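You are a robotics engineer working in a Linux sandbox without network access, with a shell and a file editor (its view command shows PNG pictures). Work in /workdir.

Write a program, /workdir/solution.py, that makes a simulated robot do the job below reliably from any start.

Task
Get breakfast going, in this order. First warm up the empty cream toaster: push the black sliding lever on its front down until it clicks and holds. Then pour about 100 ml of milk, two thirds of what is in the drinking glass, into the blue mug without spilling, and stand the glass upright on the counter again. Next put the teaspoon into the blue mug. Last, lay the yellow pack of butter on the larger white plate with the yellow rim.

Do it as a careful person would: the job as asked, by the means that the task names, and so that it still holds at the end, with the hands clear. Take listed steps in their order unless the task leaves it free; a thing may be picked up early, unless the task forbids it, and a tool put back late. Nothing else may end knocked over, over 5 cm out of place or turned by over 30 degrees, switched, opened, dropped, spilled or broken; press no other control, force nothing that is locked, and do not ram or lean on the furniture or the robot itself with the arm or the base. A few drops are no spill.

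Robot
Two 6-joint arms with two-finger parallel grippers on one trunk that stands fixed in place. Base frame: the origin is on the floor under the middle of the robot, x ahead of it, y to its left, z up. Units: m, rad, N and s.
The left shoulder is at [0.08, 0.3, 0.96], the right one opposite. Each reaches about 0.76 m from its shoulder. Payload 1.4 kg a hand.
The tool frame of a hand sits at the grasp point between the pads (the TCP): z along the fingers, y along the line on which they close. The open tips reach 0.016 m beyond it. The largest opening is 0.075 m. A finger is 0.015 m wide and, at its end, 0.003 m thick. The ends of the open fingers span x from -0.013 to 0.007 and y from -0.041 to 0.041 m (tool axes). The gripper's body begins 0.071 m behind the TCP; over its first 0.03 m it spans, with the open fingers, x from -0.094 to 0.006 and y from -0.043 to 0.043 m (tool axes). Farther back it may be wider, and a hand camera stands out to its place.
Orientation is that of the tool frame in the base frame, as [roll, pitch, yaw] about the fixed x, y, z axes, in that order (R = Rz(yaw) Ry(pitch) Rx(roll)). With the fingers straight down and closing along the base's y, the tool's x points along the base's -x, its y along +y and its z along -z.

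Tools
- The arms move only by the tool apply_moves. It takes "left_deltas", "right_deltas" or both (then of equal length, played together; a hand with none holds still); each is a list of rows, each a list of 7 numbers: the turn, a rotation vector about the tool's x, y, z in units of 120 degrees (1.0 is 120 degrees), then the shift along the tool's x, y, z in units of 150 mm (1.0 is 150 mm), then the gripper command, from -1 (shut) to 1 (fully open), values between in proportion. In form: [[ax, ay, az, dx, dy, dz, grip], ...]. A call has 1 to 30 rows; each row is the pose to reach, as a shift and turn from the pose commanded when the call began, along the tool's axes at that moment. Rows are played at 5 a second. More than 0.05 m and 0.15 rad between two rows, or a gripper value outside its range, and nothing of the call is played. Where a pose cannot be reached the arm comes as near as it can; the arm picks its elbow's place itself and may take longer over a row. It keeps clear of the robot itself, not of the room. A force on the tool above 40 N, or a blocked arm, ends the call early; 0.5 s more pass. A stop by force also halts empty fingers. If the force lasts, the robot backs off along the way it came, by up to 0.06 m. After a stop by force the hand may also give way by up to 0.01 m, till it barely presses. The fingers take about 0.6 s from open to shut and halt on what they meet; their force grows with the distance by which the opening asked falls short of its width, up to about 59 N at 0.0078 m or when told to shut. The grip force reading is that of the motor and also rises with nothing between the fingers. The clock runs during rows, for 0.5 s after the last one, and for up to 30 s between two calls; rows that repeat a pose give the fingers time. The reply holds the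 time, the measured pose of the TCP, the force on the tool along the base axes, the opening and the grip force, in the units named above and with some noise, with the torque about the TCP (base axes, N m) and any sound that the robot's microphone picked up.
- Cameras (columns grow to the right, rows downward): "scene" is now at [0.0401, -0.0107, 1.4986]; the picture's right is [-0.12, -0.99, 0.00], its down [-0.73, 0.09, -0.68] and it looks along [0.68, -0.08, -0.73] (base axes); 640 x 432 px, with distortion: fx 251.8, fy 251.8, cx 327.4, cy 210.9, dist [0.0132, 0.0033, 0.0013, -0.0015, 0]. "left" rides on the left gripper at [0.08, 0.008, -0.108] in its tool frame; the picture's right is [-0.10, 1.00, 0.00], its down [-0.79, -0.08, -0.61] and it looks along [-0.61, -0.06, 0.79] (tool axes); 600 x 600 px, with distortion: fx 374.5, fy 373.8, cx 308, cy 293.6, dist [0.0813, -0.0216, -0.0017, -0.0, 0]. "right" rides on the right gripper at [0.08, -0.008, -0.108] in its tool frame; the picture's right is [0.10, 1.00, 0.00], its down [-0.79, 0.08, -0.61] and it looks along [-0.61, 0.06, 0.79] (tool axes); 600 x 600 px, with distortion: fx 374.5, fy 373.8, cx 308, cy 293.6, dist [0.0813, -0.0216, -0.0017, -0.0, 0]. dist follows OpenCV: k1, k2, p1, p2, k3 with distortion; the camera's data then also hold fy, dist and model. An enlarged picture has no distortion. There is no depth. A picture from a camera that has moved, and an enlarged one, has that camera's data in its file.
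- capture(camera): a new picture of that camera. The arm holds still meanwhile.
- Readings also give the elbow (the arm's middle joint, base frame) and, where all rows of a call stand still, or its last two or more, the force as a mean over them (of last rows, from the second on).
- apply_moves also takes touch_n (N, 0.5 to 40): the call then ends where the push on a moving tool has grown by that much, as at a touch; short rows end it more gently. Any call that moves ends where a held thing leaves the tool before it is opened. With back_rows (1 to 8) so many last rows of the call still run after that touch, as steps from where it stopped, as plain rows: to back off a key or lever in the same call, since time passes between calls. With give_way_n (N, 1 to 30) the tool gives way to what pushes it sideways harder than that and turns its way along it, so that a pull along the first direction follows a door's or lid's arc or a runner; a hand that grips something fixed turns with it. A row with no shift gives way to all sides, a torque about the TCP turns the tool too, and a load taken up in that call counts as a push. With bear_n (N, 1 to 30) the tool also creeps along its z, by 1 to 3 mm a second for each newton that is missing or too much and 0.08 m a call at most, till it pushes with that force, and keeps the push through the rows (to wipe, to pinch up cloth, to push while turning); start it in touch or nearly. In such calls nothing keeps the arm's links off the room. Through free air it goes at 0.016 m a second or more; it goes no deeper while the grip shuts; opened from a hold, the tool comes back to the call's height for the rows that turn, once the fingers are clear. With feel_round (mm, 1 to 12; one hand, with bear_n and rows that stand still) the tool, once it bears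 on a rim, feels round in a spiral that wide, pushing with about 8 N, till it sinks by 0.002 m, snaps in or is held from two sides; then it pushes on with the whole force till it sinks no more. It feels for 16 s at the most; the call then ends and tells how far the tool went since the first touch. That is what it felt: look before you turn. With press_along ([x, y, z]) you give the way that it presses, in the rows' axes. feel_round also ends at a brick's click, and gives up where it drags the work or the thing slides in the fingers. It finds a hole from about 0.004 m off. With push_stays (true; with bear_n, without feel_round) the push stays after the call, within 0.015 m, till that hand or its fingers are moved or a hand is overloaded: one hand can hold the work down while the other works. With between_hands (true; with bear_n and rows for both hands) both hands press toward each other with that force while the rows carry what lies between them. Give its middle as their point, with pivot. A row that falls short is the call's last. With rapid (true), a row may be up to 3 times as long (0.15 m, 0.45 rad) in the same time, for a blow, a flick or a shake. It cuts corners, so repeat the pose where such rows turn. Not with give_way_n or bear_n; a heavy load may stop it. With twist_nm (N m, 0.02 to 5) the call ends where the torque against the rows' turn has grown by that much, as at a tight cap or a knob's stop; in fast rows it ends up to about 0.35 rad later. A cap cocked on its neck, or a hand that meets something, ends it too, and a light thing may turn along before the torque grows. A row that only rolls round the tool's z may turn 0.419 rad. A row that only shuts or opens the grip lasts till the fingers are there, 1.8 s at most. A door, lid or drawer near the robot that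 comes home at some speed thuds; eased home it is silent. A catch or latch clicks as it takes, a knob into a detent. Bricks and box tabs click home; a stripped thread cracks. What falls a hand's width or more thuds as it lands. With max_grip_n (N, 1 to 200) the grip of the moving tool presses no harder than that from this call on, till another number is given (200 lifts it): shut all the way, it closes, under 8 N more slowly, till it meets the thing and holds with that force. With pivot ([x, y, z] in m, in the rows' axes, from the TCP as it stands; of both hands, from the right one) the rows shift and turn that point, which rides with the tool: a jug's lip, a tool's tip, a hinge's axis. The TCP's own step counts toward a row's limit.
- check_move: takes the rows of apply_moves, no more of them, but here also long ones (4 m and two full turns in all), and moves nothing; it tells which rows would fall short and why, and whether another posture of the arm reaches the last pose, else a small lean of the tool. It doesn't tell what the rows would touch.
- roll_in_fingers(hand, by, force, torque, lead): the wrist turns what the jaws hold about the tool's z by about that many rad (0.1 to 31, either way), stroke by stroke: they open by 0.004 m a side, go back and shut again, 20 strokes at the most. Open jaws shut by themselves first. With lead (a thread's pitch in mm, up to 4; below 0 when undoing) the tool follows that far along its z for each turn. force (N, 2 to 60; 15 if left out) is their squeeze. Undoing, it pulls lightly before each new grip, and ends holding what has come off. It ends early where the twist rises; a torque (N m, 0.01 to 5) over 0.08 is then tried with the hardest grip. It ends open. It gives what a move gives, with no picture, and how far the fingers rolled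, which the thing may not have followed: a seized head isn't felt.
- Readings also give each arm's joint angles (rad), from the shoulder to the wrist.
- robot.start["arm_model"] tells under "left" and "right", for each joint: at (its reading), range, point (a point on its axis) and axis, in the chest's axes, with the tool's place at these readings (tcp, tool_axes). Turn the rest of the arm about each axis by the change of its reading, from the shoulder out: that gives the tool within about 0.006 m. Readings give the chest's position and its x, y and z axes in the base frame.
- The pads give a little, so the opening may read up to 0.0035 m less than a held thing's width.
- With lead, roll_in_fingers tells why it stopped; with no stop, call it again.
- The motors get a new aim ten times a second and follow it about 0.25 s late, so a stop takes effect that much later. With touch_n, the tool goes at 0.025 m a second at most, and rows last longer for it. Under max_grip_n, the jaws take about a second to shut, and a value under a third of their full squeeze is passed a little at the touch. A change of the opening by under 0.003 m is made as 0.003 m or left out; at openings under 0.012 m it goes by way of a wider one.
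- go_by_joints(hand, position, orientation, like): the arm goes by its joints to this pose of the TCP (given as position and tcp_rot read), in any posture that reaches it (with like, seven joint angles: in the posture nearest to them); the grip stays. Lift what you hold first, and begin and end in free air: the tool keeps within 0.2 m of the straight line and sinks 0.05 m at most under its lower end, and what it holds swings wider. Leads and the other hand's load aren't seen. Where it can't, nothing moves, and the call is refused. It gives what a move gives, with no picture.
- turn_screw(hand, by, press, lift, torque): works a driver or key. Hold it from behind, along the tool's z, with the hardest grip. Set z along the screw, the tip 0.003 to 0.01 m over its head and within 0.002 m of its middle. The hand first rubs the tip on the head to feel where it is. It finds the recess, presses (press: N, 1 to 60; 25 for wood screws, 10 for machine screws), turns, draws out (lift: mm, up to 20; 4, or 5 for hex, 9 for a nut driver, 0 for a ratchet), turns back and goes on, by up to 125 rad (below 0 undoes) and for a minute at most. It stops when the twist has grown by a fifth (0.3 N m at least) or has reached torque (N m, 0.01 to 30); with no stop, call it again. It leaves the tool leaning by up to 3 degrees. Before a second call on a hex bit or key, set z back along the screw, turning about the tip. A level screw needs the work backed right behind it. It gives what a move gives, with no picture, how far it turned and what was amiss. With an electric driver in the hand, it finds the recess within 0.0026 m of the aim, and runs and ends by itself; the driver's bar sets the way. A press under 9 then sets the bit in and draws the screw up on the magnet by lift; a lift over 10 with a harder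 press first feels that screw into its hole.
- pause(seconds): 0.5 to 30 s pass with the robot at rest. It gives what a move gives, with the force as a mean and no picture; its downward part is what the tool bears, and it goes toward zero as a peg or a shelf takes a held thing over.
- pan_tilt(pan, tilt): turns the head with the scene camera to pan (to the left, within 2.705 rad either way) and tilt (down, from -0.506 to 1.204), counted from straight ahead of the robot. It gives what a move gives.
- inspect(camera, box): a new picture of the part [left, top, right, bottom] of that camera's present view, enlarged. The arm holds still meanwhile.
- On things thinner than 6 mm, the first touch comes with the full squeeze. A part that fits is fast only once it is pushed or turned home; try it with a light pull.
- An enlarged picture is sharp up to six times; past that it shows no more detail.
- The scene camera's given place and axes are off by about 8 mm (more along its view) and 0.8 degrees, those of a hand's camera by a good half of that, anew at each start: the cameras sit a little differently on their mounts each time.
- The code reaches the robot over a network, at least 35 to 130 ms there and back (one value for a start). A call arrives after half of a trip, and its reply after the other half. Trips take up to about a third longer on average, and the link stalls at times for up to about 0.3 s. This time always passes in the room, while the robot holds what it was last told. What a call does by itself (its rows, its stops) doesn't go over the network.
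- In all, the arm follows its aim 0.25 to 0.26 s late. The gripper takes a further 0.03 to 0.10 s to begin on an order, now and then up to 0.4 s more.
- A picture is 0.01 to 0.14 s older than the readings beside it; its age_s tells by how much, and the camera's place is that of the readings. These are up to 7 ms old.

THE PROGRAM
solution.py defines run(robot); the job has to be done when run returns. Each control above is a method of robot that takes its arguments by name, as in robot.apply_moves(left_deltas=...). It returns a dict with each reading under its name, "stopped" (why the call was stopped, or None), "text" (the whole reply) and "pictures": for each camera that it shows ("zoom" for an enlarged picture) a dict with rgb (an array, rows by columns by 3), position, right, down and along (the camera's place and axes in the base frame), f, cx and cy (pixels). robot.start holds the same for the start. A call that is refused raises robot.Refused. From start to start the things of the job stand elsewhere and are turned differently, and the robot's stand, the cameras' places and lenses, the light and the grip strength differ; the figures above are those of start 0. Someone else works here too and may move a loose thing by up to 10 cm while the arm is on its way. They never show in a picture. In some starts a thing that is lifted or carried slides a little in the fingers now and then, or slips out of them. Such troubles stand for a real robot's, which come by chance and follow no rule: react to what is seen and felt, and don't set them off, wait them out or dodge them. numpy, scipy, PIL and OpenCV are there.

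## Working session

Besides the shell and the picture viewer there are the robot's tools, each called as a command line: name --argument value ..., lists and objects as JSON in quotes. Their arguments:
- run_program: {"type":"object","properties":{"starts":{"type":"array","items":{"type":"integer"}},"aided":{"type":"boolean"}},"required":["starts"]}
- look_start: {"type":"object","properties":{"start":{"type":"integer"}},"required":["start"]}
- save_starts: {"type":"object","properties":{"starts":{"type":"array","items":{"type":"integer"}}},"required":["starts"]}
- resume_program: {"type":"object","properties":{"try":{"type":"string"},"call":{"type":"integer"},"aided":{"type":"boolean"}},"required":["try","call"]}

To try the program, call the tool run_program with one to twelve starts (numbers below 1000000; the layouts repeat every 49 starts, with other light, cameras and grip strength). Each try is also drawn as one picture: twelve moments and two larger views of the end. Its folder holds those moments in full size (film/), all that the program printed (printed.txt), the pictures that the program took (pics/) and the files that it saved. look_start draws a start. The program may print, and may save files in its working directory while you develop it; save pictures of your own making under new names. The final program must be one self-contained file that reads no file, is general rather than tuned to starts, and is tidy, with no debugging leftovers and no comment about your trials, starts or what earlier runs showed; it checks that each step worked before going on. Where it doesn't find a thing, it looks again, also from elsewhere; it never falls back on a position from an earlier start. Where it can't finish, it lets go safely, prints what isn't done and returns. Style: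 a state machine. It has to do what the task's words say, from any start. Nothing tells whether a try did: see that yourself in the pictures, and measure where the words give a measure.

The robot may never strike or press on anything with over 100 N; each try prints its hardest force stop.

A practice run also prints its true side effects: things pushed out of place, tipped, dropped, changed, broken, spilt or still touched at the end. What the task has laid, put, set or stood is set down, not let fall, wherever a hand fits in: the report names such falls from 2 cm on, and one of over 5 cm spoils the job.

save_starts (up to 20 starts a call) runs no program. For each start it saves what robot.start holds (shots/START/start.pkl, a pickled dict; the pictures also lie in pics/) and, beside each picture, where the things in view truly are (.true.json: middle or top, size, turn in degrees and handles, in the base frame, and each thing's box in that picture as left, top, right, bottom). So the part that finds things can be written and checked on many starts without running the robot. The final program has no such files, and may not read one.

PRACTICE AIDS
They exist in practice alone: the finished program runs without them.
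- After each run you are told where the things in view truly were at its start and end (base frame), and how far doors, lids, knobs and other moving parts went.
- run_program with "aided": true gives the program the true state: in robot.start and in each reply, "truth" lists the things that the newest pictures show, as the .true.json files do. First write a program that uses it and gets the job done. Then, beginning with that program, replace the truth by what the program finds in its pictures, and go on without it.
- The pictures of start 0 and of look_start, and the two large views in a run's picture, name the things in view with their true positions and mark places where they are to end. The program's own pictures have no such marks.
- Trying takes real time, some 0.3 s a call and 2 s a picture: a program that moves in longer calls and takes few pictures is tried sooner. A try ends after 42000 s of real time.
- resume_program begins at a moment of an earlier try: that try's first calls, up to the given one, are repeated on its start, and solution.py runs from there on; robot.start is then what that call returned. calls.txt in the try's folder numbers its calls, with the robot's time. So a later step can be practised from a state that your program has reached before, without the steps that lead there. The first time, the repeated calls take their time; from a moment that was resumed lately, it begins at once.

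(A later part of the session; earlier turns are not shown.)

run_program --starts '[25,26,27,29,35,38,39,69,111,122,105,114]' --aided true

```text
start 25: the program ran to its end; ended at 277 s after 152 calls; force stops 0; side effects: none; picture: runs/029_start25/film.png
truly, at the start (base frame, m): toaster lever middle [0.761, 0.248, 1.016], slid to -0.0 (shut 0.0, open 0.076); drinking glass middle [0.584, -0.153, 0.945], turned -175.0 degrees; enamel mug middle [0.56, -0.415, 0.93], turned -84.0 degrees; teaspoon middle [0.478, 0.281, 0.897], turned 110.0 degrees; butter pack middle [0.655, 0.401, 0.91], turned -172.0 degrees; plate middle [0.58, 0.03, 0.899], turned 0.0 degrees; toaster browning dial middle [0.655, 0.207, 0.928], turned to 100.0 degrees (shut 0.0, open 250.0); enamel mug middle [0.543, -0.574, 0.93], turned 160.0 degrees; tea drawer middle [0.681, -0.385, 0.724], slid to 0.0 (shut 0.0, open 0.359); cutlery drawer middle [0.681, 0.158, 0.724], slid to 0.0 (shut 0.0, open 0.359); kettle switch middle [0.707, -0.113, 0.928], turned to 0.0 degrees (shut 0.0, open 14.0); coffee jug middle [0.742, -0.447, 0.996], turned 176.0 degrees; toaster middle [0.792, 0.251, 0.985], turned -84.0 degrees
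truly, at the end (base frame, m): toaster lever middle [0.761, 0.248, 1.016], slid to -0.0 (shut 0.0, open 0.076); drinking glass middle [0.587, -0.152, 0.945], turned -172.0 degrees; enamel mug middle [0.56, -0.415, 0.93], turned -84.0 degrees; teaspoon middle [0.536, -0.399, 0.954], turned -17.0 degrees; butter pack middle [0.585, 0.028, 0.914], turned 150.0 degrees; plate middle [0.58, 0.03, 0.899], turned 0.0 degrees; enamel mug middle [0.543, -0.574, 0.93], turned 160.0 degrees; slice of bread middle [0.53, -0.831, 0.897]
truly, parts that move: toaster lever slides from 0 (shut) to 76 (open) mm: -0 at the start, -0 to 75.7 on the way, -0 at the end; toaster browning dial turns from 0 (shut) to 250 (open) degrees: 100 at the start, 100 to 100 on the way, 100 at the end; tea drawer slides from 0 (shut) to 359 (open) mm: 0 at the start, 0 to 0 on the way, 0 at the end; cutlery drawer slides from 0 (shut) to 359 (open) mm: 0 at the start, 0 to 0 on the way, 0 at the end; kettle switch turns from 0 (shut) to 14 (open) degrees: 0 at the start, 0 to 0 on the way, 0 at the end; toaster cancel button slides from 0 (shut) to 2 (open) mm: -0 at the start, -0 to -0 on the way, -0 at the end; kettle lid turns from 0 (shut) to 82 (open) degrees: -0 at the start, -0 to -0 on the way, -0 at the end; coffee machine switch turns from -7 (shut) to 7 (open) degrees: -7 at the start, -7 to -7 on the way, -7 at the end
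glass 67.5 left 56/53 dark 212 [88 heard: pop] spoon 5.3 pass 2.6 dark 356 held(1) butter 62.5 lost 0/29

start 26: the program ran to its end; ended at 287 s after 160 calls; force stops 1, the hardest at 40 N; side effects: none; picture: runs/029_start26/film.png
truly, at the start (base frame, m): toaster lever middle [0.761, 0.198, 1.016], slid to -0.0 (shut 0.0, open 0.076); drinking glass middle [0.602, -0.209, 0.945], turned -166.0 degrees; enamel mug middle [0.507, -0.388, 0.93], turned -150.0 degrees; teaspoon middle [0.5, 0.193, 0.897], turned 167.0 degrees; butter pack middle [0.488, 0.369, 0.91], turned -2.0 degrees; plate middle [0.58, -0.02, 0.899], turned 0.0 degrees; toaster browning dial middle [0.655, 0.157, 0.928], turned to 100.0 degrees (shut 0.0, open 250.0); enamel mug middle [0.543, -0.624, 0.93], turned 160.0 degrees; kettle switch middle [0.707, -0.163, 0.928], turned to 0.0 degrees (shut 0.0, open 14.0); tea drawer middle [0.681, -0.435, 0.724], slid to 0.0 (shut 0.0, open 0.359); cutlery drawer middle [0.681, 0.108, 0.724], slid to 0.0 (shut 0.0, open 0.359)
truly, at the end (base frame, m): toaster lever middle [0.761, 0.198, 1.016], slid to -0.0 (shut 0.0, open 0.076); drinking glass middle [0.605, -0.209, 0.945], turned -168.0 degrees; enamel mug middle [0.507, -0.388, 0.93], turned -150.0 degrees; teaspoon middle [0.536, -0.383, 0.948], turned -180.0 degrees; butter pack middle [0.587, -0.023, 0.914], turned -30.0 degrees; plate middle [0.58, -0.02, 0.899], turned 0.0 degrees; enamel mug middle [0.543, -0.624, 0.93], turned 160.0 degrees; coffee machine switch middle [0.681, -0.551, 0.908], turned to -7.0 degrees (shut -7.0, open 7.0)
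truly, parts that move: toaster lever slides from 0 (shut) to 76 (open) mm: -0 at the start, -0 to 75.4 on the way, -0 at the end; toaster browning dial turns from 0 (shut) to 250 (open) degrees: 100 at the start, 100 to 100 on the way, 100 at the end; kettle switch turns from 0 (shut) to 14 (open) degrees: 0 at the start, 0 to 0 on the way, 0 at the end; tea drawer slides from 0 (shut) to 359 (open) mm: 0 at the start, 0 to 0 on the way, 0 at the end; cutlery drawer slides from 0 (shut) to 359 (open) mm: 0 at the start, 0 to 0 on the way, 0 at the end; toaster cancel button slides from 0 (shut) to 2 (open) mm: -0 at the start, -0 to -0 on the way, -0 at the end; kettle lid turns from 0 (shut) to 82 (open) degrees: -0 at the start, -0 to -0 on the way, -0 at the end; coffee machine switch turns from -7 (shut) to 7 (open) degrees: -7 at the start, -7 to -7 on the way, -7 at the end
[32 stop] press_lever: the left arm fell short: stopped in row 3 (left hand): the force on the tool passed its limit at 40 N (the readings are from after the stop); the commanded pose is now the measured one
glass 65.5 left 54/53 dark 333 [88 heard: pop] spoon 5.5 pass 2.6 dark 628 held(1) butter 60.6 lost 1/29

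start 27: the program ran to its end; ended at 287 s after 162 calls; force stops 1, the hardest at 53 N; side effects: none; picture: runs/029_start27/film.png
truly, at the start (base frame, m): toaster lever middle [0.761, 0.248, 1.016], slid to -0.0 (shut 0.0, open 0.076); drinking glass middle [0.556, -0.144, 0.945], turned 176.0 degrees; enamel mug middle [0.513, -0.4, 0.93], turned -111.0 degrees; breakfast counter top [0.77, -1.2, 0.89], turned -90.0 degrees; teaspoon middle [0.539, 0.236, 0.897], turned -41.0 degrees; butter pack middle [0.513, 0.383, 0.91], turned -19.0 degrees; plate middle [0.58, 0.03, 0.899], turned 0.0 degrees; toaster browning dial middle [0.655, 0.207, 0.928], turned to 100.0 degrees (shut 0.0, open 250.0); cutlery drawer middle [0.681, 0.158, 0.724], slid to 0.0 (shut 0.0, open 0.359); enamel mug middle [0.543, -0.574, 0.93], turned 160.0 degrees; toaster middle [0.792, 0.251, 0.985], turned -84.0 degrees; tea drawer middle [0.681, -0.385, 0.724], slid to 0.0 (shut 0.0, open 0.359); coffee machine switch middle [0.681, -0.501, 0.908], turned to -7.0 degrees (shut -7.0, open 7.0); kettle switch middle [0.707, -0.113, 0.928], turned to 0.0 degrees (shut 0.0, open 14.0)
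truly, at the end (base frame, m): toaster lever middle [0.761, 0.248, 1.016], slid to -0.0 (shut 0.0, open 0.076); drinking glass middle [0.555, -0.139, 0.945], turned 176.0 degrees; enamel mug middle [0.513, -0.4, 0.93], turned -111.0 degrees; butter pack middle [0.585, 0.03, 0.914], turned -31.0 degrees; plate middle [0.58, 0.03, 0.899], turned 0.0 degrees; enamel mug middle [0.543, -0.574, 0.93], turned 160.0 degrees; slice of bread middle [0.53, -0.831, 0.897]; coffee machine switch middle [0.681, -0.501, 0.908], turned to -7.0 degrees (shut -7.0, open 7.0)
truly, parts that move: toaster lever slides from 0 (shut) to 76 (open) mm: -0 at the start, -0 to 75.4 on the way, -0 at the end; toaster browning dial turns from 0 (shut) to 250 (open) degrees: 100 at the start, 100 to 100 on the way, 100 at the end; cutlery drawer slides from 0 (shut) to 359 (open) mm: 0 at the start, 0 to 0 on the way, 0 at the end; tea drawer slides from 0 (shut) to 359 (open) mm: 0 at the start, 0 to 0 on the way, 0 at the end; coffee machine switch turns from -7 (shut) to 7 (open) degrees: -7 at the start, -7 to -7 on the way, -7 at the end; kettle switch turns from 0 (shut) to 14 (open) degrees: 0 at the start, 0 to 0 on the way, 0 at the end; toaster cancel button slides from 0 (shut) to 2 (open) mm: -0 at the start, -0 to -0 on the way, -0 at the end; kettle lid turns from 0 (shut) to 82 (open) degrees: -0 at the start, -0 to -0 on the way, -0 at the end
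[34 stop] press_lever: the left arm fell short: stopped in row 3 (left hand): the force on the tool passed its limit at 53 N (the readings are from after the stop); the commanded pose is now the measured one
glass 67.5 left 56/53 dark 226 [91 heard: pop] spoon 5.1 pass 2.4 dark 377 held(0) butter 60.9 lost 0/29

start 29: the program ran to its end; ended at 281 s after 160 calls; force stops 1, the hardest at 51 N; side effects: none; picture: runs/029_start29/film.png
truly, at the start (base frame, m): toaster lever middle [0.761, 0.248, 1.016], slid to -0.0 (shut 0.0, open 0.076); drinking glass middle [0.567, -0.15, 0.945], turned 170.0 degrees; enamel mug middle [0.508, -0.369, 0.93], turned -154.0 degrees; teaspoon middle [0.55, 0.24, 0.897], turned 162.0 degrees; butter pack middle [0.555, 0.374, 0.91], turned -30.0 degrees; plate middle [0.58, 0.03, 0.899], turned 0.0 degrees; toaster cancel button middle [0.653, 0.267, 0.928], slid to -0.0 (shut 0.0, open 0.002); toaster browning dial middle [0.655, 0.207, 0.928], turned to 100.0 degrees (shut 0.0, open 250.0); cutlery drawer middle [0.681, 0.158, 0.724], slid to 0.0 (shut 0.0, open 0.359); enamel mug middle [0.543, -0.574, 0.93], turned 160.0 degrees; toaster middle [0.792, 0.251, 0.985], turned -84.0 degrees; tea drawer middle [0.681, -0.385, 0.724], slid to 0.0 (shut 0.0, open 0.359); coffee machine switch middle [0.681, -0.501, 0.908], turned to -7.0 degrees (shut -7.0, open 7.0); kettle switch middle [0.707, -0.113, 0.928], turned to 0.0 degrees (shut 0.0, open 14.0)
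truly, at the end (base frame, m): toaster lever middle [0.761, 0.248, 1.016], slid to -0.0 (shut 0.0, open 0.076); drinking glass middle [0.572, -0.15, 0.945], turned 169.0 degrees; enamel mug middle [0.508, -0.369, 0.93], turned -154.0 degrees; teaspoon middle [0.511, -0.358, 0.948], turned -30.0 degrees; butter pack middle [0.583, 0.03, 0.914], turned -31.0 degrees; plate middle [0.58, 0.03, 0.899], turned 0.0 degrees; enamel mug middle [0.543, -0.574, 0.93], turned 160.0 degrees; slice of bread middle [0.53, -0.831, 0.897]
truly, parts that move: toaster lever slides from 0 (shut) to 76 (open) mm: -0 at the start, -0 to 75.4 on the way, -0 at the end; toaster cancel button slides from 0 (shut) to 2 (open) mm: -0 at the start, -0 to -0 on the way, -0 at the end; toaster browning dial turns from 0 (shut) to 250 (open) degrees: 100 at the start, 100 to 100 on the way, 100 at the end; cutlery drawer slides from 0 (shut) to 359 (open) mm: 0 at the start, 0 to 0 on the way, 0 at the end; tea drawer slides from 0 (shut) to 359 (open) mm: 0 at the start, 0 to 0 on the way, 0 at the end; coffee machine switch turns from -7 (shut) to 7 (open) degrees: -7 at the start, -7 to -7 on the way, -7 at the end; kettle switch turns from 0 (shut) to 14 (open) degrees: 0 at the start, 0 to 0 on the way, 0 at the end; kettle lid turns from 0 (shut) to 82 (open) degrees: -0 at the start, -0 to -0 on the way, -0 at the end
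[34 stop] press_lever: the left arm fell short: stopped in row 3 (left hand): the force on the tool passed its limit at 51 N (the readings are from after the stop); the commanded pose is now the measured one
glass 67.2 left 51/53 dark 398 [89 heard: pop] spoon 5.2 pass 2.8 dark 593 held(1) butter 60.8 lost 0/29

start 35: the program ran to its end; ended at 311 s after 170 calls; force stops 0; side effects: none; picture: runs/029_start35/film.png
truly, at the start (base frame, m): toaster lever middle [0.761, 0.148, 1.016], slid to -0.0 (shut 0.0, open 0.076); drinking glass middle [0.54, -0.25, 0.945], turned 0.0 degrees; enamel mug middle [0.54, -0.366, 0.93], turned -33.0 degrees; breakfast counter top [0.77, -1.3, 0.89], turned -90.0 degrees; teaspoon middle [0.532, 0.145, 0.897], turned 8.0 degrees; butter pack middle [0.579, 0.251, 0.91], turned 94.0 degrees; plate middle [0.58, -0.07, 0.899], turned 0.0 degrees; toaster browning dial middle [0.655, 0.107, 0.928], turned to 100.0 degrees (shut 0.0, open 250.0); cutlery drawer middle [0.681, 0.058, 0.724], slid to 0.0 (shut 0.0, open 0.359); kettle switch middle [0.707, -0.213, 0.928], turned to 0.0 degrees (shut 0.0, open 14.0); toaster middle [0.792, 0.151, 0.985], turned -84.0 degrees; tea drawer middle [0.681, -0.485, 0.724], slid to 0.0 (shut 0.0, open 0.359)
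truly, at the end (base frame, m): toaster lever middle [0.761, 0.148, 1.016], slid to -0.0 (shut 0.0, open 0.076); drinking glass middle [0.541, -0.25, 0.945], turned 0.0 degrees; enamel mug middle [0.54, -0.366, 0.93], turned -33.0 degrees; teaspoon middle [0.502, -0.363, 0.954], turned -12.0 degrees; butter pack middle [0.589, -0.076, 0.914], turned 150.0 degrees; plate middle [0.58, -0.07, 0.899], turned 0.0 degrees; enamel mug middle [0.543, -0.674, 0.93], turned 160.0 degrees
truly, parts that move: toaster lever slides from 0 (shut) to 76 (open) mm: -0 at the start, -0 to 75.7 on the way, -0 at the end; toaster browning dial turns from 0 (shut) to 250 (open) degrees: 100 at the start, 100 to 100 on the way, 100 at the end; cutlery drawer slides from 0 (shut) to 359 (open) mm: 0 at the start, 0 to 0 on the way, 0 at the end; kettle switch turns from 0 (shut) to 14 (open) degrees: 0 at the start, 0 to 0 on the way, 0 at the end; tea drawer slides from 0 (shut) to 359 (open) mm: 0 at the start, 0 to 0 on the way, 0 at the end; toaster cancel button slides from 0 (shut) to 2 (open) mm: -0 at the start, -0 to -0 on the way, -0 at the end; kettle lid turns from 0 (shut) to 82 (open) degrees: -0 at the start, -0 to -0 on the way, -0 at the end; coffee machine switch turns from -7 (shut) to 7 (open) degrees: -7 at the start, -7 to -7 on the way, -7 at the end
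glass 67.7 left 54/53 dark 286 [89 heard: pop] take_spoon: the spoon is not seen where it was
dark 303 spoon 5.0 pass 2.8 dark 588 held(2) butter 64.9 lost 3/31

start 38: the program ran to its end; ended at 295 s after 160 calls; force stops 0; side effects: none; picture: runs/029_start38/film.png
truly, at the start (base frame, m): toaster lever middle [0.761, 0.198, 1.016], slid to -0.0 (shut 0.0, open 0.076); drinking glass middle [0.592, -0.2, 0.945], turned -77.0 degrees; enamel mug middle [0.503, -0.45, 0.93], turned -176.0 degrees; teaspoon middle [0.538, 0.178, 0.897], turned -31.0 degrees; butter pack middle [0.545, 0.314, 0.91], turned 166.0 degrees; plate middle [0.58, -0.02, 0.899], turned 0.0 degrees; toaster cancel button middle [0.653, 0.217, 0.928], slid to -0.0 (shut 0.0, open 0.002); toaster browning dial middle [0.655, 0.157, 0.928], turned to 100.0 degrees (shut 0.0, open 250.0); kettle switch middle [0.707, -0.163, 0.928], turned to 0.0 degrees (shut 0.0, open 14.0); tea drawer middle [0.681, -0.435, 0.724], slid to 0.0 (shut 0.0, open 0.359); enamel mug middle [0.543, -0.624, 0.93], turned 160.0 degrees; cutlery drawer middle [0.681, 0.108, 0.724], slid to 0.0 (shut 0.0, open 0.359); coffee jug middle [0.742, -0.497, 0.996], turned 176.0 degrees; toaster middle [0.792, 0.201, 0.985], turned -84.0 degrees; kettle middle [0.807, -0.163, 1.004], turned -104.0 degrees
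truly, at the end (base frame, m): toaster lever middle [0.761, 0.198, 1.016], slid to -0.0 (shut 0.0, open 0.076); drinking glass middle [0.594, -0.198, 0.945], turned -77.0 degrees; enamel mug middle [0.503, -0.45, 0.93], turned -176.0 degrees; butter pack middle [0.587, -0.024, 0.914], turned 150.0 degrees; plate middle [0.58, -0.02, 0.899], turned 0.0 degrees; enamel mug middle [0.543, -0.624, 0.93], turned 160.0 degrees
truly, parts that move: toaster lever slides from 0 (shut) to 76 (open) mm: -0 at the start, -0 to 75.7 on the way, -0 at the end; toaster cancel button slides from 0 (shut) to 2 (open) mm: -0 at the start, -0 to -0 on the way, -0 at the end; toaster browning dial turns from 0 (shut) to 250 (open) degrees: 100 at the start, 100 to 100 on the way, 100 at the end; kettle switch turns from 0 (shut) to 14 (open) degrees: 0 at the start, 0 to 0 on the way, 0 at the end; tea drawer slides from 0 (shut) to 359 (open) mm: 0 at the start, 0 to 0 on the way, 0 at the end; cutlery drawer slides from 0 (shut) to 359 (open) mm: 0 at the start, 0 to 0 on the way, 0 at the end; kettle lid turns from 0 (shut) to 82 (open) degrees: -0 at the start, -0 to -0 on the way, -0 at the end; coffee machine switch turns from -7 (shut) to 7 (open) degrees: -7 at the start, -7 to -7 on the way, -7 at the end
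glass 67.6 left 57/53 dark 178 [91 heard: pop] spoon 4.9 pass 2.9 dark 353 held(2) butter 60.6 lost 0/29

start 39: the program ran to its end; ended at 380 s after 207 calls; force stops 2, the hardest at 46 N; side effects: none; picture: runs/029_start39/film.png
truly, at the start (base frame, m): toaster lever middle [0.761, 0.198, 1.016], slid to -0.0 (shut 0.0, open 0.076); drinking glass middle [0.478, -0.217, 0.945], turned 4.0 degrees; enamel mug middle [0.545, -0.449, 0.93], turned 177.0 degrees; teaspoon middle [0.56, 0.18, 0.897], turned -147.0 degrees; butter pack middle [0.552, 0.336, 0.91], turned 25.0 degrees; plate middle [0.58, -0.02, 0.899], turned 0.0 degrees; toaster cancel button middle [0.653, 0.217, 0.928], slid to -0.0 (shut 0.0, open 0.002); toaster browning dial middle [0.655, 0.157, 0.928], turned to 100.0 degrees (shut 0.0, open 250.0); cutlery drawer middle [0.681, 0.108, 0.724], slid to 0.0 (shut 0.0, open 0.359); enamel mug middle [0.543, -0.624, 0.93], turned 160.0 degrees; toaster middle [0.792, 0.201, 0.985], turned -84.0 degrees; kettle switch middle [0.707, -0.163, 0.928], turned to 0.0 degrees (shut 0.0, open 14.0); tea drawer middle [0.681, -0.435, 0.724], slid to 0.0 (shut 0.0, open 0.359); coffee machine switch middle [0.681, -0.551, 0.908], turned to -7.0 degrees (shut -7.0, open 7.0)
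truly, at the end (base frame, m): toaster lever middle [0.751, 0.198, 1.016], slid to -0.0 (shut 0.0, open 0.076); drinking glass middle [0.481, -0.216, 0.945], turned 5.0 degrees; enamel mug middle [0.545, -0.449, 0.93], turned 177.0 degrees; teaspoon middle [0.576, -0.456, 0.948], turned 163.0 degrees; butter pack middle [0.584, -0.021, 0.914], turned -31.0 degrees; plate middle [0.58, -0.02, 0.899], turned 0.0 degrees; enamel mug middle [0.543, -0.624, 0.93], turned 160.0 degrees; coffee machine switch middle [0.681, -0.551, 0.908], turned to -7.0 degrees (shut -7.0, open 7.0)
truly, parts that move: toaster lever slides from 0 (shut) to 76 (open) mm: -0 at the start, -0 to 75.4 on the way, -0 at the end; toaster cancel button slides from 0 (shut) to 2 (open) mm: -0 at the start, -0 to -0 on the way, -0 at the end; toaster browning dial turns from 0 (shut) to 250 (open) degrees: 100 at the start, 100 to 100 on the way, 100 at the end; cutlery drawer slides from 0 (shut) to 359 (open) mm: 0 at the start, 0 to 0 on the way, 0 at the end; kettle switch turns from 0 (shut) to 14 (open) degrees: 0 at the start, 0 to 0 on the way, 0 at the end; tea drawer slides from 0 (shut) to 359 (open) mm: 0 at the start, 0 to 0 on the way, 0 at the end; coffee machine switch turns from -7 (shut) to 7 (open) degrees: -7 at the start, -7 to -7 on the way, -7 at the end; kettle lid turns from 0 (shut) to 82 (open) degrees: -0 at the start, -0 to -0 on the way, -0 at the end
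[35 stop] press_lever: the left arm fell short: stopped in row 3 (left hand): the force on the tool passed its limit at 46 N (the readings are from after the stop); the commanded pose is now the measured one
glass 66.1 left 58/53 dark 166 spoon 5.5 twice(7,7) [110 stop] pass_spoon: the right arm fell short: stopped in row 2 (right hand): the force on the tool passed its limit at 40 N (the readings are from after the stop); the commanded pose is now the measured one
dark 179 spoon 5.5 pass 2.3 dark 493 held(0) butter 60.0 lost 2/37

start 69: the program ran to its end; ended at 340 s after 187 calls; force stops 0; side effects: none; picture: runs/029_start69/film.png
truly, at the start (base frame, m): toaster lever middle [0.761, 0.198, 1.016], slid to -0.0 (shut 0.0, open 0.076); drinking glass middle [0.595, -0.201, 0.945], turned -91.0 degrees; enamel mug middle [0.501, -0.318, 0.93], turned 149.0 degrees; breakfast counter top [0.77, -1.25, 0.89], turned -90.0 degrees; teaspoon middle [0.514, 0.175, 0.897], turned -158.0 degrees; butter pack middle [0.561, 0.295, 0.91], turned -8.0 degrees; plate middle [0.58, -0.02, 0.899], turned 0.0 degrees; toaster browning dial middle [0.655, 0.157, 0.928], turned to 100.0 degrees (shut 0.0, open 250.0); cutlery drawer middle [0.681, 0.108, 0.724], slid to 0.0 (shut 0.0, open 0.359); mint tea box middle [0.664, -0.288, 0.727], turned -88.0 degrees; enamel mug middle [0.543, -0.624, 0.93], turned 160.0 degrees; ginger tea box middle [0.665, -0.432, 0.727], turned -88.0 degrees; toaster middle [0.792, 0.201, 0.985], turned -84.0 degrees; kettle switch middle [0.707, -0.163, 0.928], turned to 0.0 degrees (shut 0.0, open 14.0); tea drawer middle [0.681, -0.435, 0.724], slid to 0.0 (shut 0.0, open 0.359)
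truly, at the end (base frame, m): toaster lever middle [0.761, 0.198, 1.016], slid to -0.0 (shut 0.0, open 0.076); drinking glass middle [0.596, -0.201, 0.945], turned -90.0 degrees; enamel mug middle [0.501, -0.318, 0.93], turned 149.0 degrees; teaspoon middle [0.531, -0.329, 0.948], turned -175.0 degrees; butter pack middle [0.583, -0.025, 0.914], turned -30.0 degrees; plate middle [0.58, -0.02, 0.899], turned 0.0 degrees; enamel mug middle [0.543, -0.624, 0.93], turned 160.0 degrees; coffee machine switch middle [0.681, -0.551, 0.908], turned to -7.0 degrees (shut -7.0, open 7.0)
truly, parts that move: toaster lever slides from 0 (shut) to 76 (open) mm: -0 at the start, -0 to 75.6 on the way, -0 at the end; toaster browning dial turns from 0 (shut) to 250 (open) degrees: 100 at the start, 100 to 100 on the way, 100 at the end; cutlery drawer slides from 0 (shut) to 359 (open) mm: 0 at the start, 0 to 0 on the way, 0 at the end; kettle switch turns from 0 (shut) to 14 (open) degrees: 0 at the start, 0 to 0 on the way, 0 at the end; tea drawer slides from 0 (shut) to 359 (open) mm: 0 at the start, 0 to 0 on the way, 0 at the end; toaster cancel button slides from 0 (shut) to 2 (open) mm: -0 at the start, -0 to -0 on the way, -0 at the end; kettle lid turns from 0 (shut) to 82 (open) degrees: -0 at the start, -0 to -0 on the way, -0 at the end; coffee machine switch turns from -7 (shut) to 7 (open) degrees: -7 at the start, -7 to -7 on the way, -7 at the end
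twice(8,9) glass 67.9 left 48/53 [85 heard: pop] dark 277 spoon 5.5 pass 2.9 dark 583 held(1) butter 60.9 lay_butter: the butter slipped out of the fingers
held(0) butter 60.6 lost 1/35

start 111: the program ran to its end; ended at 288 s after 160 calls; force stops 1, the hardest at 56 N; side effects: none; picture: runs/029_start111/film.png
truly, at the start (base frame, m): toaster lever middle [0.761, 0.248, 1.016], slid to -0.0 (shut 0.0, open 0.076); drinking glass middle [0.613, -0.158, 0.945], turned 166.0 degrees; enamel mug middle [0.508, -0.215, 0.93], turned -86.0 degrees; teaspoon middle [0.508, 0.215, 0.897], turned 19.0 degrees; butter pack middle [0.526, 0.322, 0.91], turned 46.0 degrees; plate middle [0.58, 0.03, 0.899], turned 0.0 degrees; toaster browning dial middle [0.655, 0.207, 0.928], turned to 100.0 degrees (shut 0.0, open 250.0); tea drawer middle [0.681, -0.385, 0.724], slid to 0.0 (shut 0.0, open 0.359); coffee machine switch middle [0.681, -0.501, 0.908], turned to -7.0 degrees (shut -7.0, open 7.0); cutlery drawer middle [0.681, 0.158, 0.724], slid to 0.0 (shut 0.0, open 0.359); kettle switch middle [0.707, -0.113, 0.928], turned to 0.0 degrees (shut 0.0, open 14.0); coffee jug middle [0.742, -0.447, 0.996], turned 176.0 degrees; toaster middle [0.792, 0.251, 0.985], turned -84.0 degrees
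truly, at the end (base frame, m): toaster lever middle [0.761, 0.248, 1.016], slid to -0.0 (shut 0.0, open 0.076); drinking glass middle [0.616, -0.158, 0.945], turned 168.0 degrees; enamel mug middle [0.508, -0.215, 0.93], turned -86.0 degrees; teaspoon middle [0.486, -0.209, 0.955], turned 6.0 degrees; butter pack middle [0.585, 0.027, 0.914], turned -30.0 degrees; plate middle [0.58, 0.03, 0.899], turned 0.0 degrees; enamel mug middle [0.543, -0.574, 0.93], turned 160.0 degrees; slice of bread middle [0.53, -0.831, 0.897]
truly, parts that move: toaster lever slides from 0 (shut) to 76 (open) mm: -0 at the start, -0 to 75.4 on the way, -0 at the end; toaster browning dial turns from 0 (shut) to 250 (open) degrees: 100 at the start, 100 to 100 on the way, 100 at the end; tea drawer slides from 0 (shut) to 359 (open) mm: 0 at the start, 0 to 0 on the way, 0 at the end; coffee machine switch turns from -7 (shut) to 7 (open) degrees: -7 at the start, -7 to -7 on the way, -7 at the end; cutlery drawer slides from 0 (shut) to 359 (open) mm: 0 at the start, 0 to 0 on the way, 0 at the end; kettle switch turns from 0 (shut) to 14 (open) degrees: 0 at the start, 0 to 0 on the way, 0 at the end; toaster cancel button slides from 0 (shut) to 2 (open) mm: -0 at the start, -0 to -0 on the way, -0 at the end; kettle lid turns from 0 (shut) to 82 (open) degrees: -0 at the start, -0 to -0 on the way, -0 at the end
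[33 stop] press_lever: the left arm fell short: stopped in row 5 (left hand): the force on the tool passed its limit at 56 N (the readings are from after the stop); the commanded pose is now the measured one
glass 66.1 slid 7 left 52/53 dark 365 [90 heard: pop] spoon 5.3 pass 2.5 dark 474 held(0) butter 62.7 lost 3/29

start 122: the program ran to its end; ended at 381 s after 211 calls; force stops 1, the hardest at 40 N; side effects: none; picture: runs/029_start122/film.png
truly, at the start (base frame, m): toaster lever middle [0.811, 0.248, 1.016], slid to -0.0 (shut 0.0, open 0.076); drinking glass middle [0.543, -0.25, 0.945], turned 103.0 degrees; enamel mug middle [0.662, -0.239, 0.93], turned 178.0 degrees; teaspoon middle [0.553, 0.242, 0.897], turned 72.0 degrees; butter pack middle [0.644, 0.349, 0.91], turned -92.0 degrees; plate middle [0.63, 0.03, 0.899], turned 0.0 degrees; toaster browning dial middle [0.705, 0.207, 0.928], turned to 100.0 degrees (shut 0.0, open 250.0); enamel mug middle [0.593, -0.574, 0.93], turned 160.0 degrees; tea drawer middle [0.731, -0.385, 0.724], slid to 0.0 (shut 0.0, open 0.359); cutlery drawer middle [0.731, 0.158, 0.724], slid to 0.0 (shut 0.0, open 0.359); kettle switch middle [0.757, -0.113, 0.928], turned to 0.0 degrees (shut 0.0, open 14.0); coffee jug middle [0.792, -0.447, 0.996], turned 176.0 degrees
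truly, at the end (base frame, m): toaster lever middle [0.811, 0.248, 1.016], slid to -0.0 (shut 0.0, open 0.076); drinking glass middle [0.545, -0.249, 0.945], turned 104.0 degrees; enamel mug middle [0.662, -0.239, 0.93], turned 179.0 degrees; butter pack middle [0.635, 0.032, 0.914], turned 160.0 degrees; plate middle [0.63, 0.03, 0.899], turned 0.0 degrees; enamel mug middle [0.593, -0.574, 0.93], turned 160.0 degrees
truly, parts that move: toaster lever slides from 0 (shut) to 76 (open) mm: -0 at the start, -0 to 75.4 on the way, -0 at the end; toaster browning dial turns from 0 (shut) to 250 (open) degrees: 100 at the start, 100 to 100 on the way, 100 at the end; tea drawer slides from 0 (shut) to 359 (open) mm: 0 at the start, 0 to 0 on the way, 0 at the end; cutlery drawer slides from 0 (shut) to 359 (open) mm: 0 at the start, 0 to 0 on the way, 0 at the end; kettle switch turns from 0 (shut) to 14 (open) degrees: 0 at the start, 0 to 0 on the way, 0 at the end; toaster cancel button slides from 0 (shut) to 2 (open) mm: -0 at the start, -0 to -0 on the way, -0 at the end; kettle lid turns from 0 (shut) to 82 (open) degrees: -0 at the start, -0 to -0 on the way, -0 at the end; coffee machine switch turns from -7 (shut) to 7 (open) degrees: -7 at the start, -7 to -7 on the way, -7 at the end
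[33 stop] press_lever: the left arm fell short: stopped in row 4 (left hand): the force on the tool passed its limit at 40 N (the readings are from after the stop); the commanded pose is now the measured one
glass 67.6 left 51/53 dark 97 [88 heard: pop] spoon 2.0 dark 121 spoon 4.8 pass 2.6 dark 234 turned held(2) butter 64.0 lost 2/37

start 105: the program ran to its end; ended at 336 s after 189 calls; force stops 0; side effects: none; picture: runs/029_start105/film.png
truly, at the start (base frame, m): toaster lever middle [0.811, 0.148, 1.016], slid to -0.0 (shut 0.0, open 0.076); drinking glass middle [0.551, -0.257, 0.945], turned 114.0 degrees; enamel mug middle [0.68, -0.337, 0.93], turned -69.0 degrees; breakfast counter top [0.82, -1.3, 0.89], turned -90.0 degrees; teaspoon middle [0.562, 0.102, 0.897], turned -15.0 degrees; butter pack middle [0.561, 0.298, 0.91], turned -142.0 degrees; plate middle [0.63, -0.07, 0.899], turned 0.0 degrees; toaster browning dial middle [0.705, 0.107, 0.928], turned to 100.0 degrees (shut 0.0, open 250.0); kettle switch middle [0.757, -0.213, 0.928], turned to 0.0 degrees (shut 0.0, open 14.0); tea drawer middle [0.731, -0.485, 0.724], slid to 0.0 (shut 0.0, open 0.359); enamel mug middle [0.593, -0.674, 0.93], turned 160.0 degrees; cutlery drawer middle [0.731, 0.058, 0.724], slid to 0.0 (shut 0.0, open 0.359)
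truly, at the end (base frame, m): toaster lever middle [0.811, 0.148, 1.016], slid to -0.0 (shut 0.0, open 0.076); drinking glass middle [0.558, -0.255, 0.945], turned 113.0 degrees; enamel mug middle [0.68, -0.337, 0.93], turned -68.0 degrees; teaspoon middle [0.66, -0.317, 0.948], turned -14.0 degrees; butter pack middle [0.635, -0.068, 0.914], turned 150.0 degrees; plate middle [0.63, -0.07, 0.899], turned 0.0 degrees; enamel mug middle [0.593, -0.674, 0.93], turned 160.0 degrees
truly, parts that move: toaster lever slides from 0 (shut) to 76 (open) mm: -0 at the start, -0 to 75.6 on the way, -0 at the end; toaster browning dial turns from 0 (shut) to 250 (open) degrees: 100 at the start, 100 to 100 on the way, 100 at the end; kettle switch turns from 0 (shut) to 14 (open) degrees: 0 at the start, 0 to 0 on the way, 0 at the end; tea drawer slides from 0 (shut) to 359 (open) mm: 0 at the start, 0 to 0 on the way, 0 at the end; cutlery drawer slides from 0 (shut) to 359 (open) mm: 0 at the start, 0 to 0 on the way, 0 at the end; toaster cancel button slides from 0 (shut) to 2 (open) mm: -0 at the start, -0 to -0 on the way, -0 at the end; kettle lid turns from 0 (shut) to 82 (open) degrees: -0 at the start, -0 to -0 on the way, -0 at the end; coffee machine switch turns from -7 (shut) to 7 (open) degrees: -7 at the start, -7 to -7 on the way, -7 at the end
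glass 64.8 slid 6 slid 7 left 51/53 slid 8 dark 84 [89 heard: pop] spoon 4.7 pass_spoon: the spoon slipped out of the fingers
dark 89 spoon 5.0 pass 2.9 dark 315 twice(3,3) held(0) butter 61.2 twice(4,4) lost 4/33

start 114: the program ran to its end; ended at 293 s after 165 calls; force stops 0; side effects: none; picture: runs/029_start114/film.png
truly, at the start (base frame, m): toaster lever middle [0.811, 0.198, 1.016], slid to -0.0 (shut 0.0, open 0.076); drinking glass middle [0.539, -0.204, 0.945], turned 175.0 degrees; enamel mug middle [0.668, -0.291, 0.93], turned -103.0 degrees; teaspoon middle [0.594, 0.216, 0.897], turned -20.0 degrees; butter pack middle [0.618, 0.359, 0.91], turned 152.0 degrees; plate middle [0.63, -0.02, 0.899], turned 0.0 degrees; toaster browning dial middle [0.705, 0.157, 0.928], turned to 100.0 degrees (shut 0.0, open 250.0); enamel mug middle [0.593, -0.624, 0.93], turned 160.0 degrees; kettle switch middle [0.757, -0.163, 0.928], turned to 0.0 degrees (shut 0.0, open 14.0); tea drawer middle [0.731, -0.435, 0.724], slid to 0.0 (shut 0.0, open 0.359); cutlery drawer middle [0.731, 0.108, 0.724], slid to 0.0 (shut 0.0, open 0.359)
truly, at the end (base frame, m): toaster lever middle [0.811, 0.198, 1.016], slid to -0.0 (shut 0.0, open 0.076); drinking glass middle [0.539, -0.203, 0.945], turned 178.0 degrees; enamel mug middle [0.668, -0.291, 0.93], turned -103.0 degrees; teaspoon middle [0.666, -0.3, 0.956], turned 85.0 degrees; butter pack middle [0.632, -0.02, 0.914], turned 150.0 degrees; plate middle [0.63, -0.02, 0.899], turned 0.0 degrees; enamel mug middle [0.593, -0.624, 0.93], turned 160.0 degrees
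truly, parts that move: toaster lever slides from 0 (shut) to 76 (open) mm: -0 at the start, -0 to 75.7 on the way, -0 at the end; toaster browning dial turns from 0 (shut) to 250 (open) degrees: 100 at the start, 100 to 100 on the way, 100 at the end; kettle switch turns from 0 (shut) to 14 (open) degrees: 0 at the start, 0 to 0 on the way, 0 at the end; tea drawer slides from 0 (shut) to 359 (open) mm: 0 at the start, 0 to 0 on the way, 0 at the end; cutlery drawer slides from 0 (shut) to 359 (open) mm: 0 at the start, 0 to 0 on the way, 0 at the end; toaster cancel button slides from 0 (shut) to 2 (open) mm: -0 at the start, -0 to -0 on the way, -0 at the end; kettle lid turns from 0 (shut) to 82 (open) degrees: -0 at the start, -0 to -0 on the way, -0 at the end; coffee machine switch turns from -7 (shut) to 7 (open) degrees: -7 at the start, -7 to -7 on the way, -7 at the end
glass 68.0 slid 7 slid 8 left 53/53 dark 116 [96 heard: pop] spoon 5.0 pass 2.9 dark 205 held(1) butter 60.5 lost 5/29
```

```bash
cd /workdir; cat src/50_arm.py; cat /tmp/t74.py
```

```text
# ---------------------------------------------------------------- moving
def rows_along(path, step):
    """Lists of poses for the calls that follow a path, at most `step` (m) apart, setting off and coming to rest gently."""
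    moves = np.array([between(a, b) for a, b in zip(path, path[1:])])
    lengths = np.maximum(np.linalg.norm(moves[:, :3], axis=1), np.linalg.norm(moves[:, 3:], axis=1) / 3.5) + 1e-9
    run = np.concatenate([[0], np.cumsum(lengths)])
    calls = int(np.ceil(run[-1] / step / 24))
    count = int(np.ceil(run[-1] / step / calls)) + 2
    pace = np.minimum(np.minimum(np.arange(count) + 1, count - np.arange(count)), 3)
    for call in range(calls):
        places = np.interp((call + np.cumsum(pace) / pace.sum()) / calls * run[-1], run, np.arange(len(run)))
        poses = [nudged(path[k], (place - k) * moves[k]) for place in places for k in [min(int(place), len(moves) - 1)]]
        yield poses + poses[-1:]


class Load:
    """A held thing: its frame in the tool frame, and the frame that it was picked up from, if it was."""

    KINDS = dict(glass=(glass_balls(), 1.8), spoon=(spoon_balls(), 0.2), butter=(butter_balls(), 2.45))  # shape, weight (N)

    def __init__(self, name, frame, home):
        self.name, self.frame, self.home = name, frame, home
        self.shape, self.weight = self.KINDS[name]

    def fill(self, volume):
        """Sets the weight for so many ml of milk."""
        self.weight = self.KINDS[self.name][1] + 0.01 * volume

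    @property
    def balls(self):
        return carried(self.frame, self.shape)


def straight(first, last, count=6):
    return [nudged(first, share * between(first, last)) for share in np.linspace(0, 1, count)]


class Arm:
    """One arm, moved and read in the frame of the counter's map."""

    FAST, STEADY, SLOW = 0.03, 0.014, 0.005

    def __init__(self, robot, side):
        self.robot, self.side = robot, side
        self.kinematics = Kinematics(robot.start["arm_model"][side], np.array(robot.start["chest position"]))
        self.error = PoseError(self.kinematics)
        self.note(robot.start)
        self.aim, self.asked = self.read, OPEN
        self.given_mount = self.mount = inverse(self.read) @ View(robot.start["pictures"][side]).T
        self.other = self.map = self.load = self.dropped = None
        self.calibrated = False
        self.entered = None  # the opening with which the fingers went round a thing, till they have drawn back

    def note(self, reply):
        self.read = pose(reply[f"{self.side}_position"], Rotation.from_euler("xyz", reply[f"{self.side}_tcp_rot"]).as_matrix())
        self.opening, self.joints = reply[f"{self.side}_opening"], reply[f"{self.side}_joint angles"]

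    @property
    def pose(self):
        return self.error.true(self.read)

    def play(self, aims, touching=False, **options):
        """One call through poses as the motors read them. A stop is trouble, and so is falling short unless a touch is expected."""
        moves = [inverse(self.aim) @ aim for aim in aims]
        rows = [[*turn_vector(move[:3, :3]) / np.radians(120), *move[:3, 3] / 0.15, 2 * self.asked / OPEN - 1] for move in moves]
        reply = self.robot.apply_moves(**{f"{self.side}_deltas": [[float(value) for value in row] for row in rows]}, **options)
        self.note(reply)
        if f"{self.other.side} hand" in str(reply["stopped"]):
            self.other.note(reply)
            self.other.aim = self.other.bearing_load(self.other.read)
        slipped = self.load and (self.opening < 0.0002 or "left the tool" in str(reply["stopped"]))
        if slipped:
            self.dropped, self.load = self.load, None
        here = self.bearing_load(self.read)
        self.aim = here if reply["stopped"] else aims[-1]
        astray = not touching and np.linalg.norm((self.aim - here)[:3, 3]) > 0.04
        if astray:
            self.glide([here], self.STEADY, touching=True)
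        if slipped:
            raise Trouble(f"the {self.dropped.name} slipped out of the fingers")
        if reply["stopped"] or astray:
            raise Trouble(f"the {self.side} arm fell short: {reply['stopped'] or 'it is held up or out of its reach'}")

    def rebase(self):
        """Sets the commanded pose anew, since a stop leaves it in doubt. The hand has to be in free air."""
        angles = Rotation.from_matrix(self.aim[:3, :3]).as_euler("xyz")
        self.note(self.robot.go_by_joints(hand=self.side, position=self.aim[:3, 3].tolist(), orientation=angles.tolist(), like=list(self.joints)))

    def grip(self, opening, **options):
        self.asked = opening
        self.play([self.aim] * 5, **options)

    def glide(self, aims, step, touching=False):
        for poses in rows_along([self.aim, *aims], step):
            self.play(poses, touching)

    def bearing_load(self, read):
        """What to ask for so that the hand, sagging under its load, comes to this reading."""
        if self.load is None:
            return read
        return self.kinematics.bent(read, self.kinematics.give(read, self.load.balls[:, :3].mean(0), self.load.weight * UP))

    def command(self, T):
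        return self.bearing_load(self.error.read(T))

    def follow(self, path, step):
        self.glide([self.command(T) for T in path], step)

    def proceed(self, path, step):
        """Follows a path that begins at the present goal, and keeps the correction that was made there."""
        aims = [self.command(T) for T in path]
        self.glide([nudged(aim, between(aims[0], self.aim)) for aim in aims[1:]], step)

    def urged(self, goal, share=1.0):
        """The present command, with what the joints lack of the goal added to it."""
        now, wanted = self.kinematics.solve(np.array([self.read, self.error.read(goal)]))[0]
        return self.kinematics.bent(self.aim, share * (wanted - now))

    def settle(self, goal, within):
        """Makes up for what friction leaves of the way to the goal."""
        for _ in range(4):
            miss = between(self.read, self.error.read(goal))
            if max(np.linalg.norm(miss[:3]), 0.12 * np.linalg.norm(miss[3:])) < within:
                return
            if np.linalg.norm(miss[:3]) > 0.025 or np.linalg.norm(miss[3:]) > 0.12:
                raise Trouble(f"the {self.side} arm is held up")
            self.play([self.urged(goal, 0.8)] * 2)

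    def go(self, goal, step, within=None):
        self.follow([goal], step)
        if within:
            self.settle(goal, within)

    def press(self, touch, travel, most):
        """Pushes down so far from the pose `touch`, with about so many newtons at most, and eases off again.

        The soft joints are bent ahead by the force that it takes, so that the fingertips keep to their line.
        """
        self.entered, offset, force = self.asked, between(self.read, self.aim), 1.5
        sunk = lambda: (touch - self.pose)[2, 3]

        def push(depth, force):
            read = self.error.read(shifted(touch, -depth * UP))
            self.glide([nudged(self.kinematics.bent(read, self.kinematics.give(read, TIP, -force * UP)), offset)], self.STEADY, touching=True)

        for _ in range(40):
            depth = sunk() + 0.01
            push(depth, force)
            force = max(force + np.clip(200 * (depth - sunk()), -1, 2), 0)
            if sunk() > travel or force > most * (0.6 + 0.4 * sunk() / travel):
                break
        push(sunk(), force / 2)
        push(sunk() - 0.012, 0)

    def lower(self, goal):
        """Brings the load down to the goal, and on till the hand no longer follows. The hand then rests without pressing."""
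        above, low = shifted(goal, 0.012 * UP), shifted(goal, -0.003 * UP)
        self.glide([self.command(above)], self.SLOW, touching=True)
        self.look()
        if (self.pose - above)[2, 3] < 0.012:
            self.settle(above, 0.003)
        self.glide([nudged(self.command(low), between(self.command(above), self.aim)), self.error.read(low)], self.SLOW, touching=True)
        for _ in range(6):
            before = self.read
            self.glide([shifted(self.aim, -0.012 * UP)], self.SLOW, touching=True)
            if (before - self.read)[2, 3] < 0.003:
                break
        self.glide([self.read], self.STEADY, touching=True)

    def enter(self, goal, stretch=NEAR):
        """Goes the last stretch to a grasp."""
        self.settle(backed(goal, stretch), 0.0015)
        self.entered = self.asked
        self.proceed([backed(goal, stretch), goal], self.SLOW)
        self.look()
        self.settle(goal, 0.0025)

    def let_go(self):
        """Opens the fingers as wide as they came, and draws them back."""
        self.load = None
        self.grip(self.entered)
        self.entered = None
        self.glide([backed(self.aim, NEAR)], self.SLOW)

    def slack(self, T):
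        return self.kinematics.slack(shifted(T, -self.error.shift))

    def stand_off(self, T, distance, rise=0.0):
        """The pose drawn back along the fingers and raised, and brought toward the shoulder as far as the reach needs it."""
        T, pulls = shifted(backed(T, distance), rise * UP), np.linspace(0, 0.08, 17)
        poses = shifted(T, np.outer(pulls, -heading(bearing(T[:3, 3] - self.kinematics.base))))
        return poses[np.argmax(np.minimum(self.slack(poses), 0.008) - 0.02 * pulls)]

    def parts(self):
        """The arm as convex parts, each a set of points."""
        corners = np.column_stack(combinations(*[[-1, 1]] * 3))
        hand = [finger_points(self.opening, -1), finger_points(self.opening, 1), RAIL,
                corners * (0.03, 0.03, 0.05) + (-0.044, 0, -0.15), corners * (0.06, 0.014, 0.012) + (0.045, 0, -0.12)]
        joints = [self.kinematics.base, *self.kinematics.solve(self.pose)[2]]
        hand += [self.load.balls[:, :3]] if self.load else []
        return [carry(self.pose, part) for part in hand] + [np.vstack([0.04 * corners + a, 0.04 * corners + b]) for a, b in zip(joints, joints[1:])]

    def solid(self, T, opening):
        """The hand and the wrist at a pose, as a solid for the other arm to keep clear of."""
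        shape = np.vstack([carried(T, hand_balls(opening)), balls(self.kinematics.solve(T)[2][1:], 0.045)])
        return lambda p: (distance.cdist(p.reshape(-1, 3), shape[:, :3]) - shape[:, 3]).min(1).reshape(p.shape[:-1]) - 0.003

    def gap(self, T, room, opening=None, load=None):
        """How far the arm, with the hand at each of these poses, stays from the room's solids."""
        shape = hand_balls(self.opening if opening is None else opening)
        joints = self.kinematics.solve(T)[2]
        forearm = [joints[..., :1, :] * share + joints[..., 1:2, :] * (1 - share) for share in (0.25, 0.5)]
        links = room.distance(np.concatenate([joints[..., 1:, :]] + forearm, -2)).min(-1) - 0.045
        return np.minimum(gap(T, shape if load is None else np.vstack([shape, load.balls]), room), links)

    def route(self, stops, level):
        """Poses through the stops: by the joints, or straight where the load has to stay level."""
        path = [stops[0]]
        for first, last in zip(stops, stops[1:]):
            a, b = self.kinematics.solve(np.array([first, last]))[0]
            count = 2 + int(np.linalg.norm((last - first)[:3, 3]) / 0.02 + np.abs(b - a).max() / 0.15)
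            if level:
                path += straight(first, last, count)[1:]
            else:
                path += [self.kinematics.chain(q)[0] for q in np.linspace(a, b, count)[1:-1]] + [last]

    def way(self, start, goal, room, level=False):
        """The shortest of some detours that keeps clear of the room, and by how much it misses the wanted clearance."""
        ends = self.gap(np.array([start, goal]), room, load=self.load)
        aside = lambda T, shift: shifted(T, turn(bearing(T[:3, 3] - self.kinematics.base) * UP) @ shift)
        middle = self.route([start, goal], level)
        middle, detours = middle[len(middle) // 2], [[]]
        shifts = np.column_stack(combinations([0, -0.05, -0.1, -0.18], [0, -0.05, 0.05], [0, 0.04, 0.08, 0.13, 0.19]))
        for shift in shifts[np.argsort(np.linalg.norm(shifts, axis=1))[1:]]:
            raised = [aside(T, shift) for T in (start, middle, goal)]
            detours += [raised[1:2], raised[:1], raised[2:], raised[::2]]
        best = (None, -np.inf)
        for stops in detours:
            if all(self.slack(T) > 0.004 for T in stops):
                path = self.route([start, *stops, goal], level)
                apart = np.linalg.norm(path[:, None, :3, 3] - np.array([start, goal])[:, :3, 3], axis=-1)
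                wanted = np.minimum((np.minimum(ends, 0.02) - 0.003 + 0.2 * apart).min(1), 0.03)
                spare = (self.gap(path, room, load=self.load) - wanted).min()
                if spare > best[1] and self.slack(path[1:]).min() > min(self.slack(path[[0, -1]]).min(), 0) - 0.001:
                    best = (path, spare)
                if best[1] >= 0:
                    break
        return best

    def travel(self, goal, room, step=FAST, level=False):
        path, spare = self.way(self.pose, goal, room, level)
        if spare < -0.015:
            raise Trouble(f"the {self.side} arm has no free way")
        self.follow(path[1:], step)

    def picture(self, calibrating):
        time.sleep(0.3)
        view = View(self.robot.capture(camera=self.side)["pictures"][self.side])
        self.read = view.T @ inverse(self.given_mount)
        if calibrating:
            self.calibrate(view)
        view.T = self.mount
        view.hide([RAIL, finger_points(self.opening, -1), finger_points(self.opening, 1)], 3 if self.calibrated else 20)
        return view

    def look(self, calibrating=False):
        """A view of the hand's camera. Where it shows the stone it also tells where the hand truly is; a surprise is looked at twice."""
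        for _ in range(2):
            view = self.picture(calibrating)
            free, spread = view.free.copy(), self.error.spread(self.read)
            view.hide([self.load.balls[:, :3]] if self.load else [], 8)
            found, view.free = self.map.locate(view, self.pose, self.mount, spread), free
            if not found or found[0] @ np.linalg.solve(spread, found[0]) < 25:
                break
        if found:
            self.error.learn(self.read, *found)
        view.T = self.pose @ self.mount
        return view

    def calibrate(self, view):
        """Corrects the camera's mount from a view that shows the open fingertips against something light."""
        tips, seen = TIP + np.outer([-1, 1], [0, self.opening / 2 + 0.002, 0]), []
        for column, row in np.int32(view.project(tips, self.given_mount)):
            patch = cv2.resize(view.grey[row - 32:row + 48, column - 40:column + 40], None, fx=4, fy=4, interpolation=cv2.INTER_CUBIC)
            dark = cv2.morphologyEx((patch < np.mean(np.percentile(patch, (5, 90)))).astype(np.uint8), cv2.MORPH_OPEN, np.ones((9, 9)))
            finger = [pixels_of(part) for part in blobs(dark, 2000) if part[-1].any() and not part[0].any()]
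            if not finger:
                return
            top = finger[0][:, 1].min()
            end = finger[0][finger[0][:, 1] < top + 40]
            if np.ptp(end[:, 0]) > 80:
                return
            seen.append(np.array([end[end[:, 1] < top + 10, 0].mean() + 0.5, top]) / 4 - 0.5 + (column - 40, row - 32))
        misfit = lambda step: np.concatenate([(view.project(tips, nudged(self.given_mount, step)) - seen).ravel() / 0.4, step[:3] / 0.004, step[3:] / 0.008])
        best = optimize.least_squares(misfit, np.zeros(6), x_scale=0.01)
        if best.cost < 15:
            self.mount, self.calibrated = nudged(self.given_mount, best.x), True

    def choose(self, poses, cost, room, least, opening=None, load=None):
        """The index of the cheapest of these poses that is in reach and clear of the room, or None."""
        order = np.argsort(cost)
        order = order[self.slack(poses[order]) > 0.008]
        for batch in np.array_split(order, len(order) // 100 + 1):
            free = batch[self.gap(poses[batch], room, opening, load) > least] if len(batch) else batch
            if len(free):
                return free[0]
        return None

    def vantage(self, point, room, dip, distance, rise=0.25, swing=0.0):
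        """A pose whose camera sees the point from about this distance, `rise` rad above the picture's middle."""
        swings, dips, far = combinations(degrees(-45, 45, 15), degrees(20, 85, 5), distance * np.array([1, 1.1, 1.25, 1.5]))
        R = tool_axes(bearing(point - self.kinematics.base) + swings, dips)
        spot = carry(self.mount, np.outer(far, [0, -np.sin(rise), np.cos(rise)]))
        poses = pose(point - np.einsum("nij,nj->ni", R, spot), R)
        best = self.choose(poses, np.abs(swings - swing) + np.abs(dips - dip) + 2 * (far / distance - 1), room, 0.02, OPEN, self.load)
        if best is None:
            raise Trouble(f"the {self.side} hand finds no place to look from")
        return poses[best]
import sys; sys.path.insert(0,'/workdir/dev')
from lib import *
import re
def val(t,k):
    m=re.search(k+r': (\[.*?\])',t); return np.array(eval(m.group(1))) if m else None
run,side,a,b=sys.argv[1],sys.argv[2],int(sys.argv[3]),int(sys.argv[4])
for c in pickle.load(open(f'runs/{run}/calls.pkl','rb')):
    if a<=c['n']<=b:
        t=c['text']; by=[x for x in c['by'] if x not in('g','run','<module>','play','glide','follow','<lambda>')][-2:]
        if c['name'] in('apply_moves','go_by_joints','pause') and (c['name']!='apply_moves' or side+'_deltas' in c['kw']):
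            d=np.array(c['kw'].get(side+'_deltas',[[0]*7]))[-1]; r=val(t,side+'_tcp_rot'); R=Rotation.from_euler('xyz',r).as_matrix()
            print(c['n'],*by,'d',(R@d[3:6]*150).round().astype(int),'p',np.int32(1000*(val(t,side+'_position')-[0,0,0.89])),'dip %.0f'%np.degrees(np.arcsin(-R[2,2])),'F',val(t,side+'_contact_force').round().astype(int),re.search(side+r'_opening: (\S+)',t).group(1),*[l[:22] for l in t.splitlines() if 'stopped' in l or 'heard' in l])
        else: print(c['n'],*by,c['name'])
```

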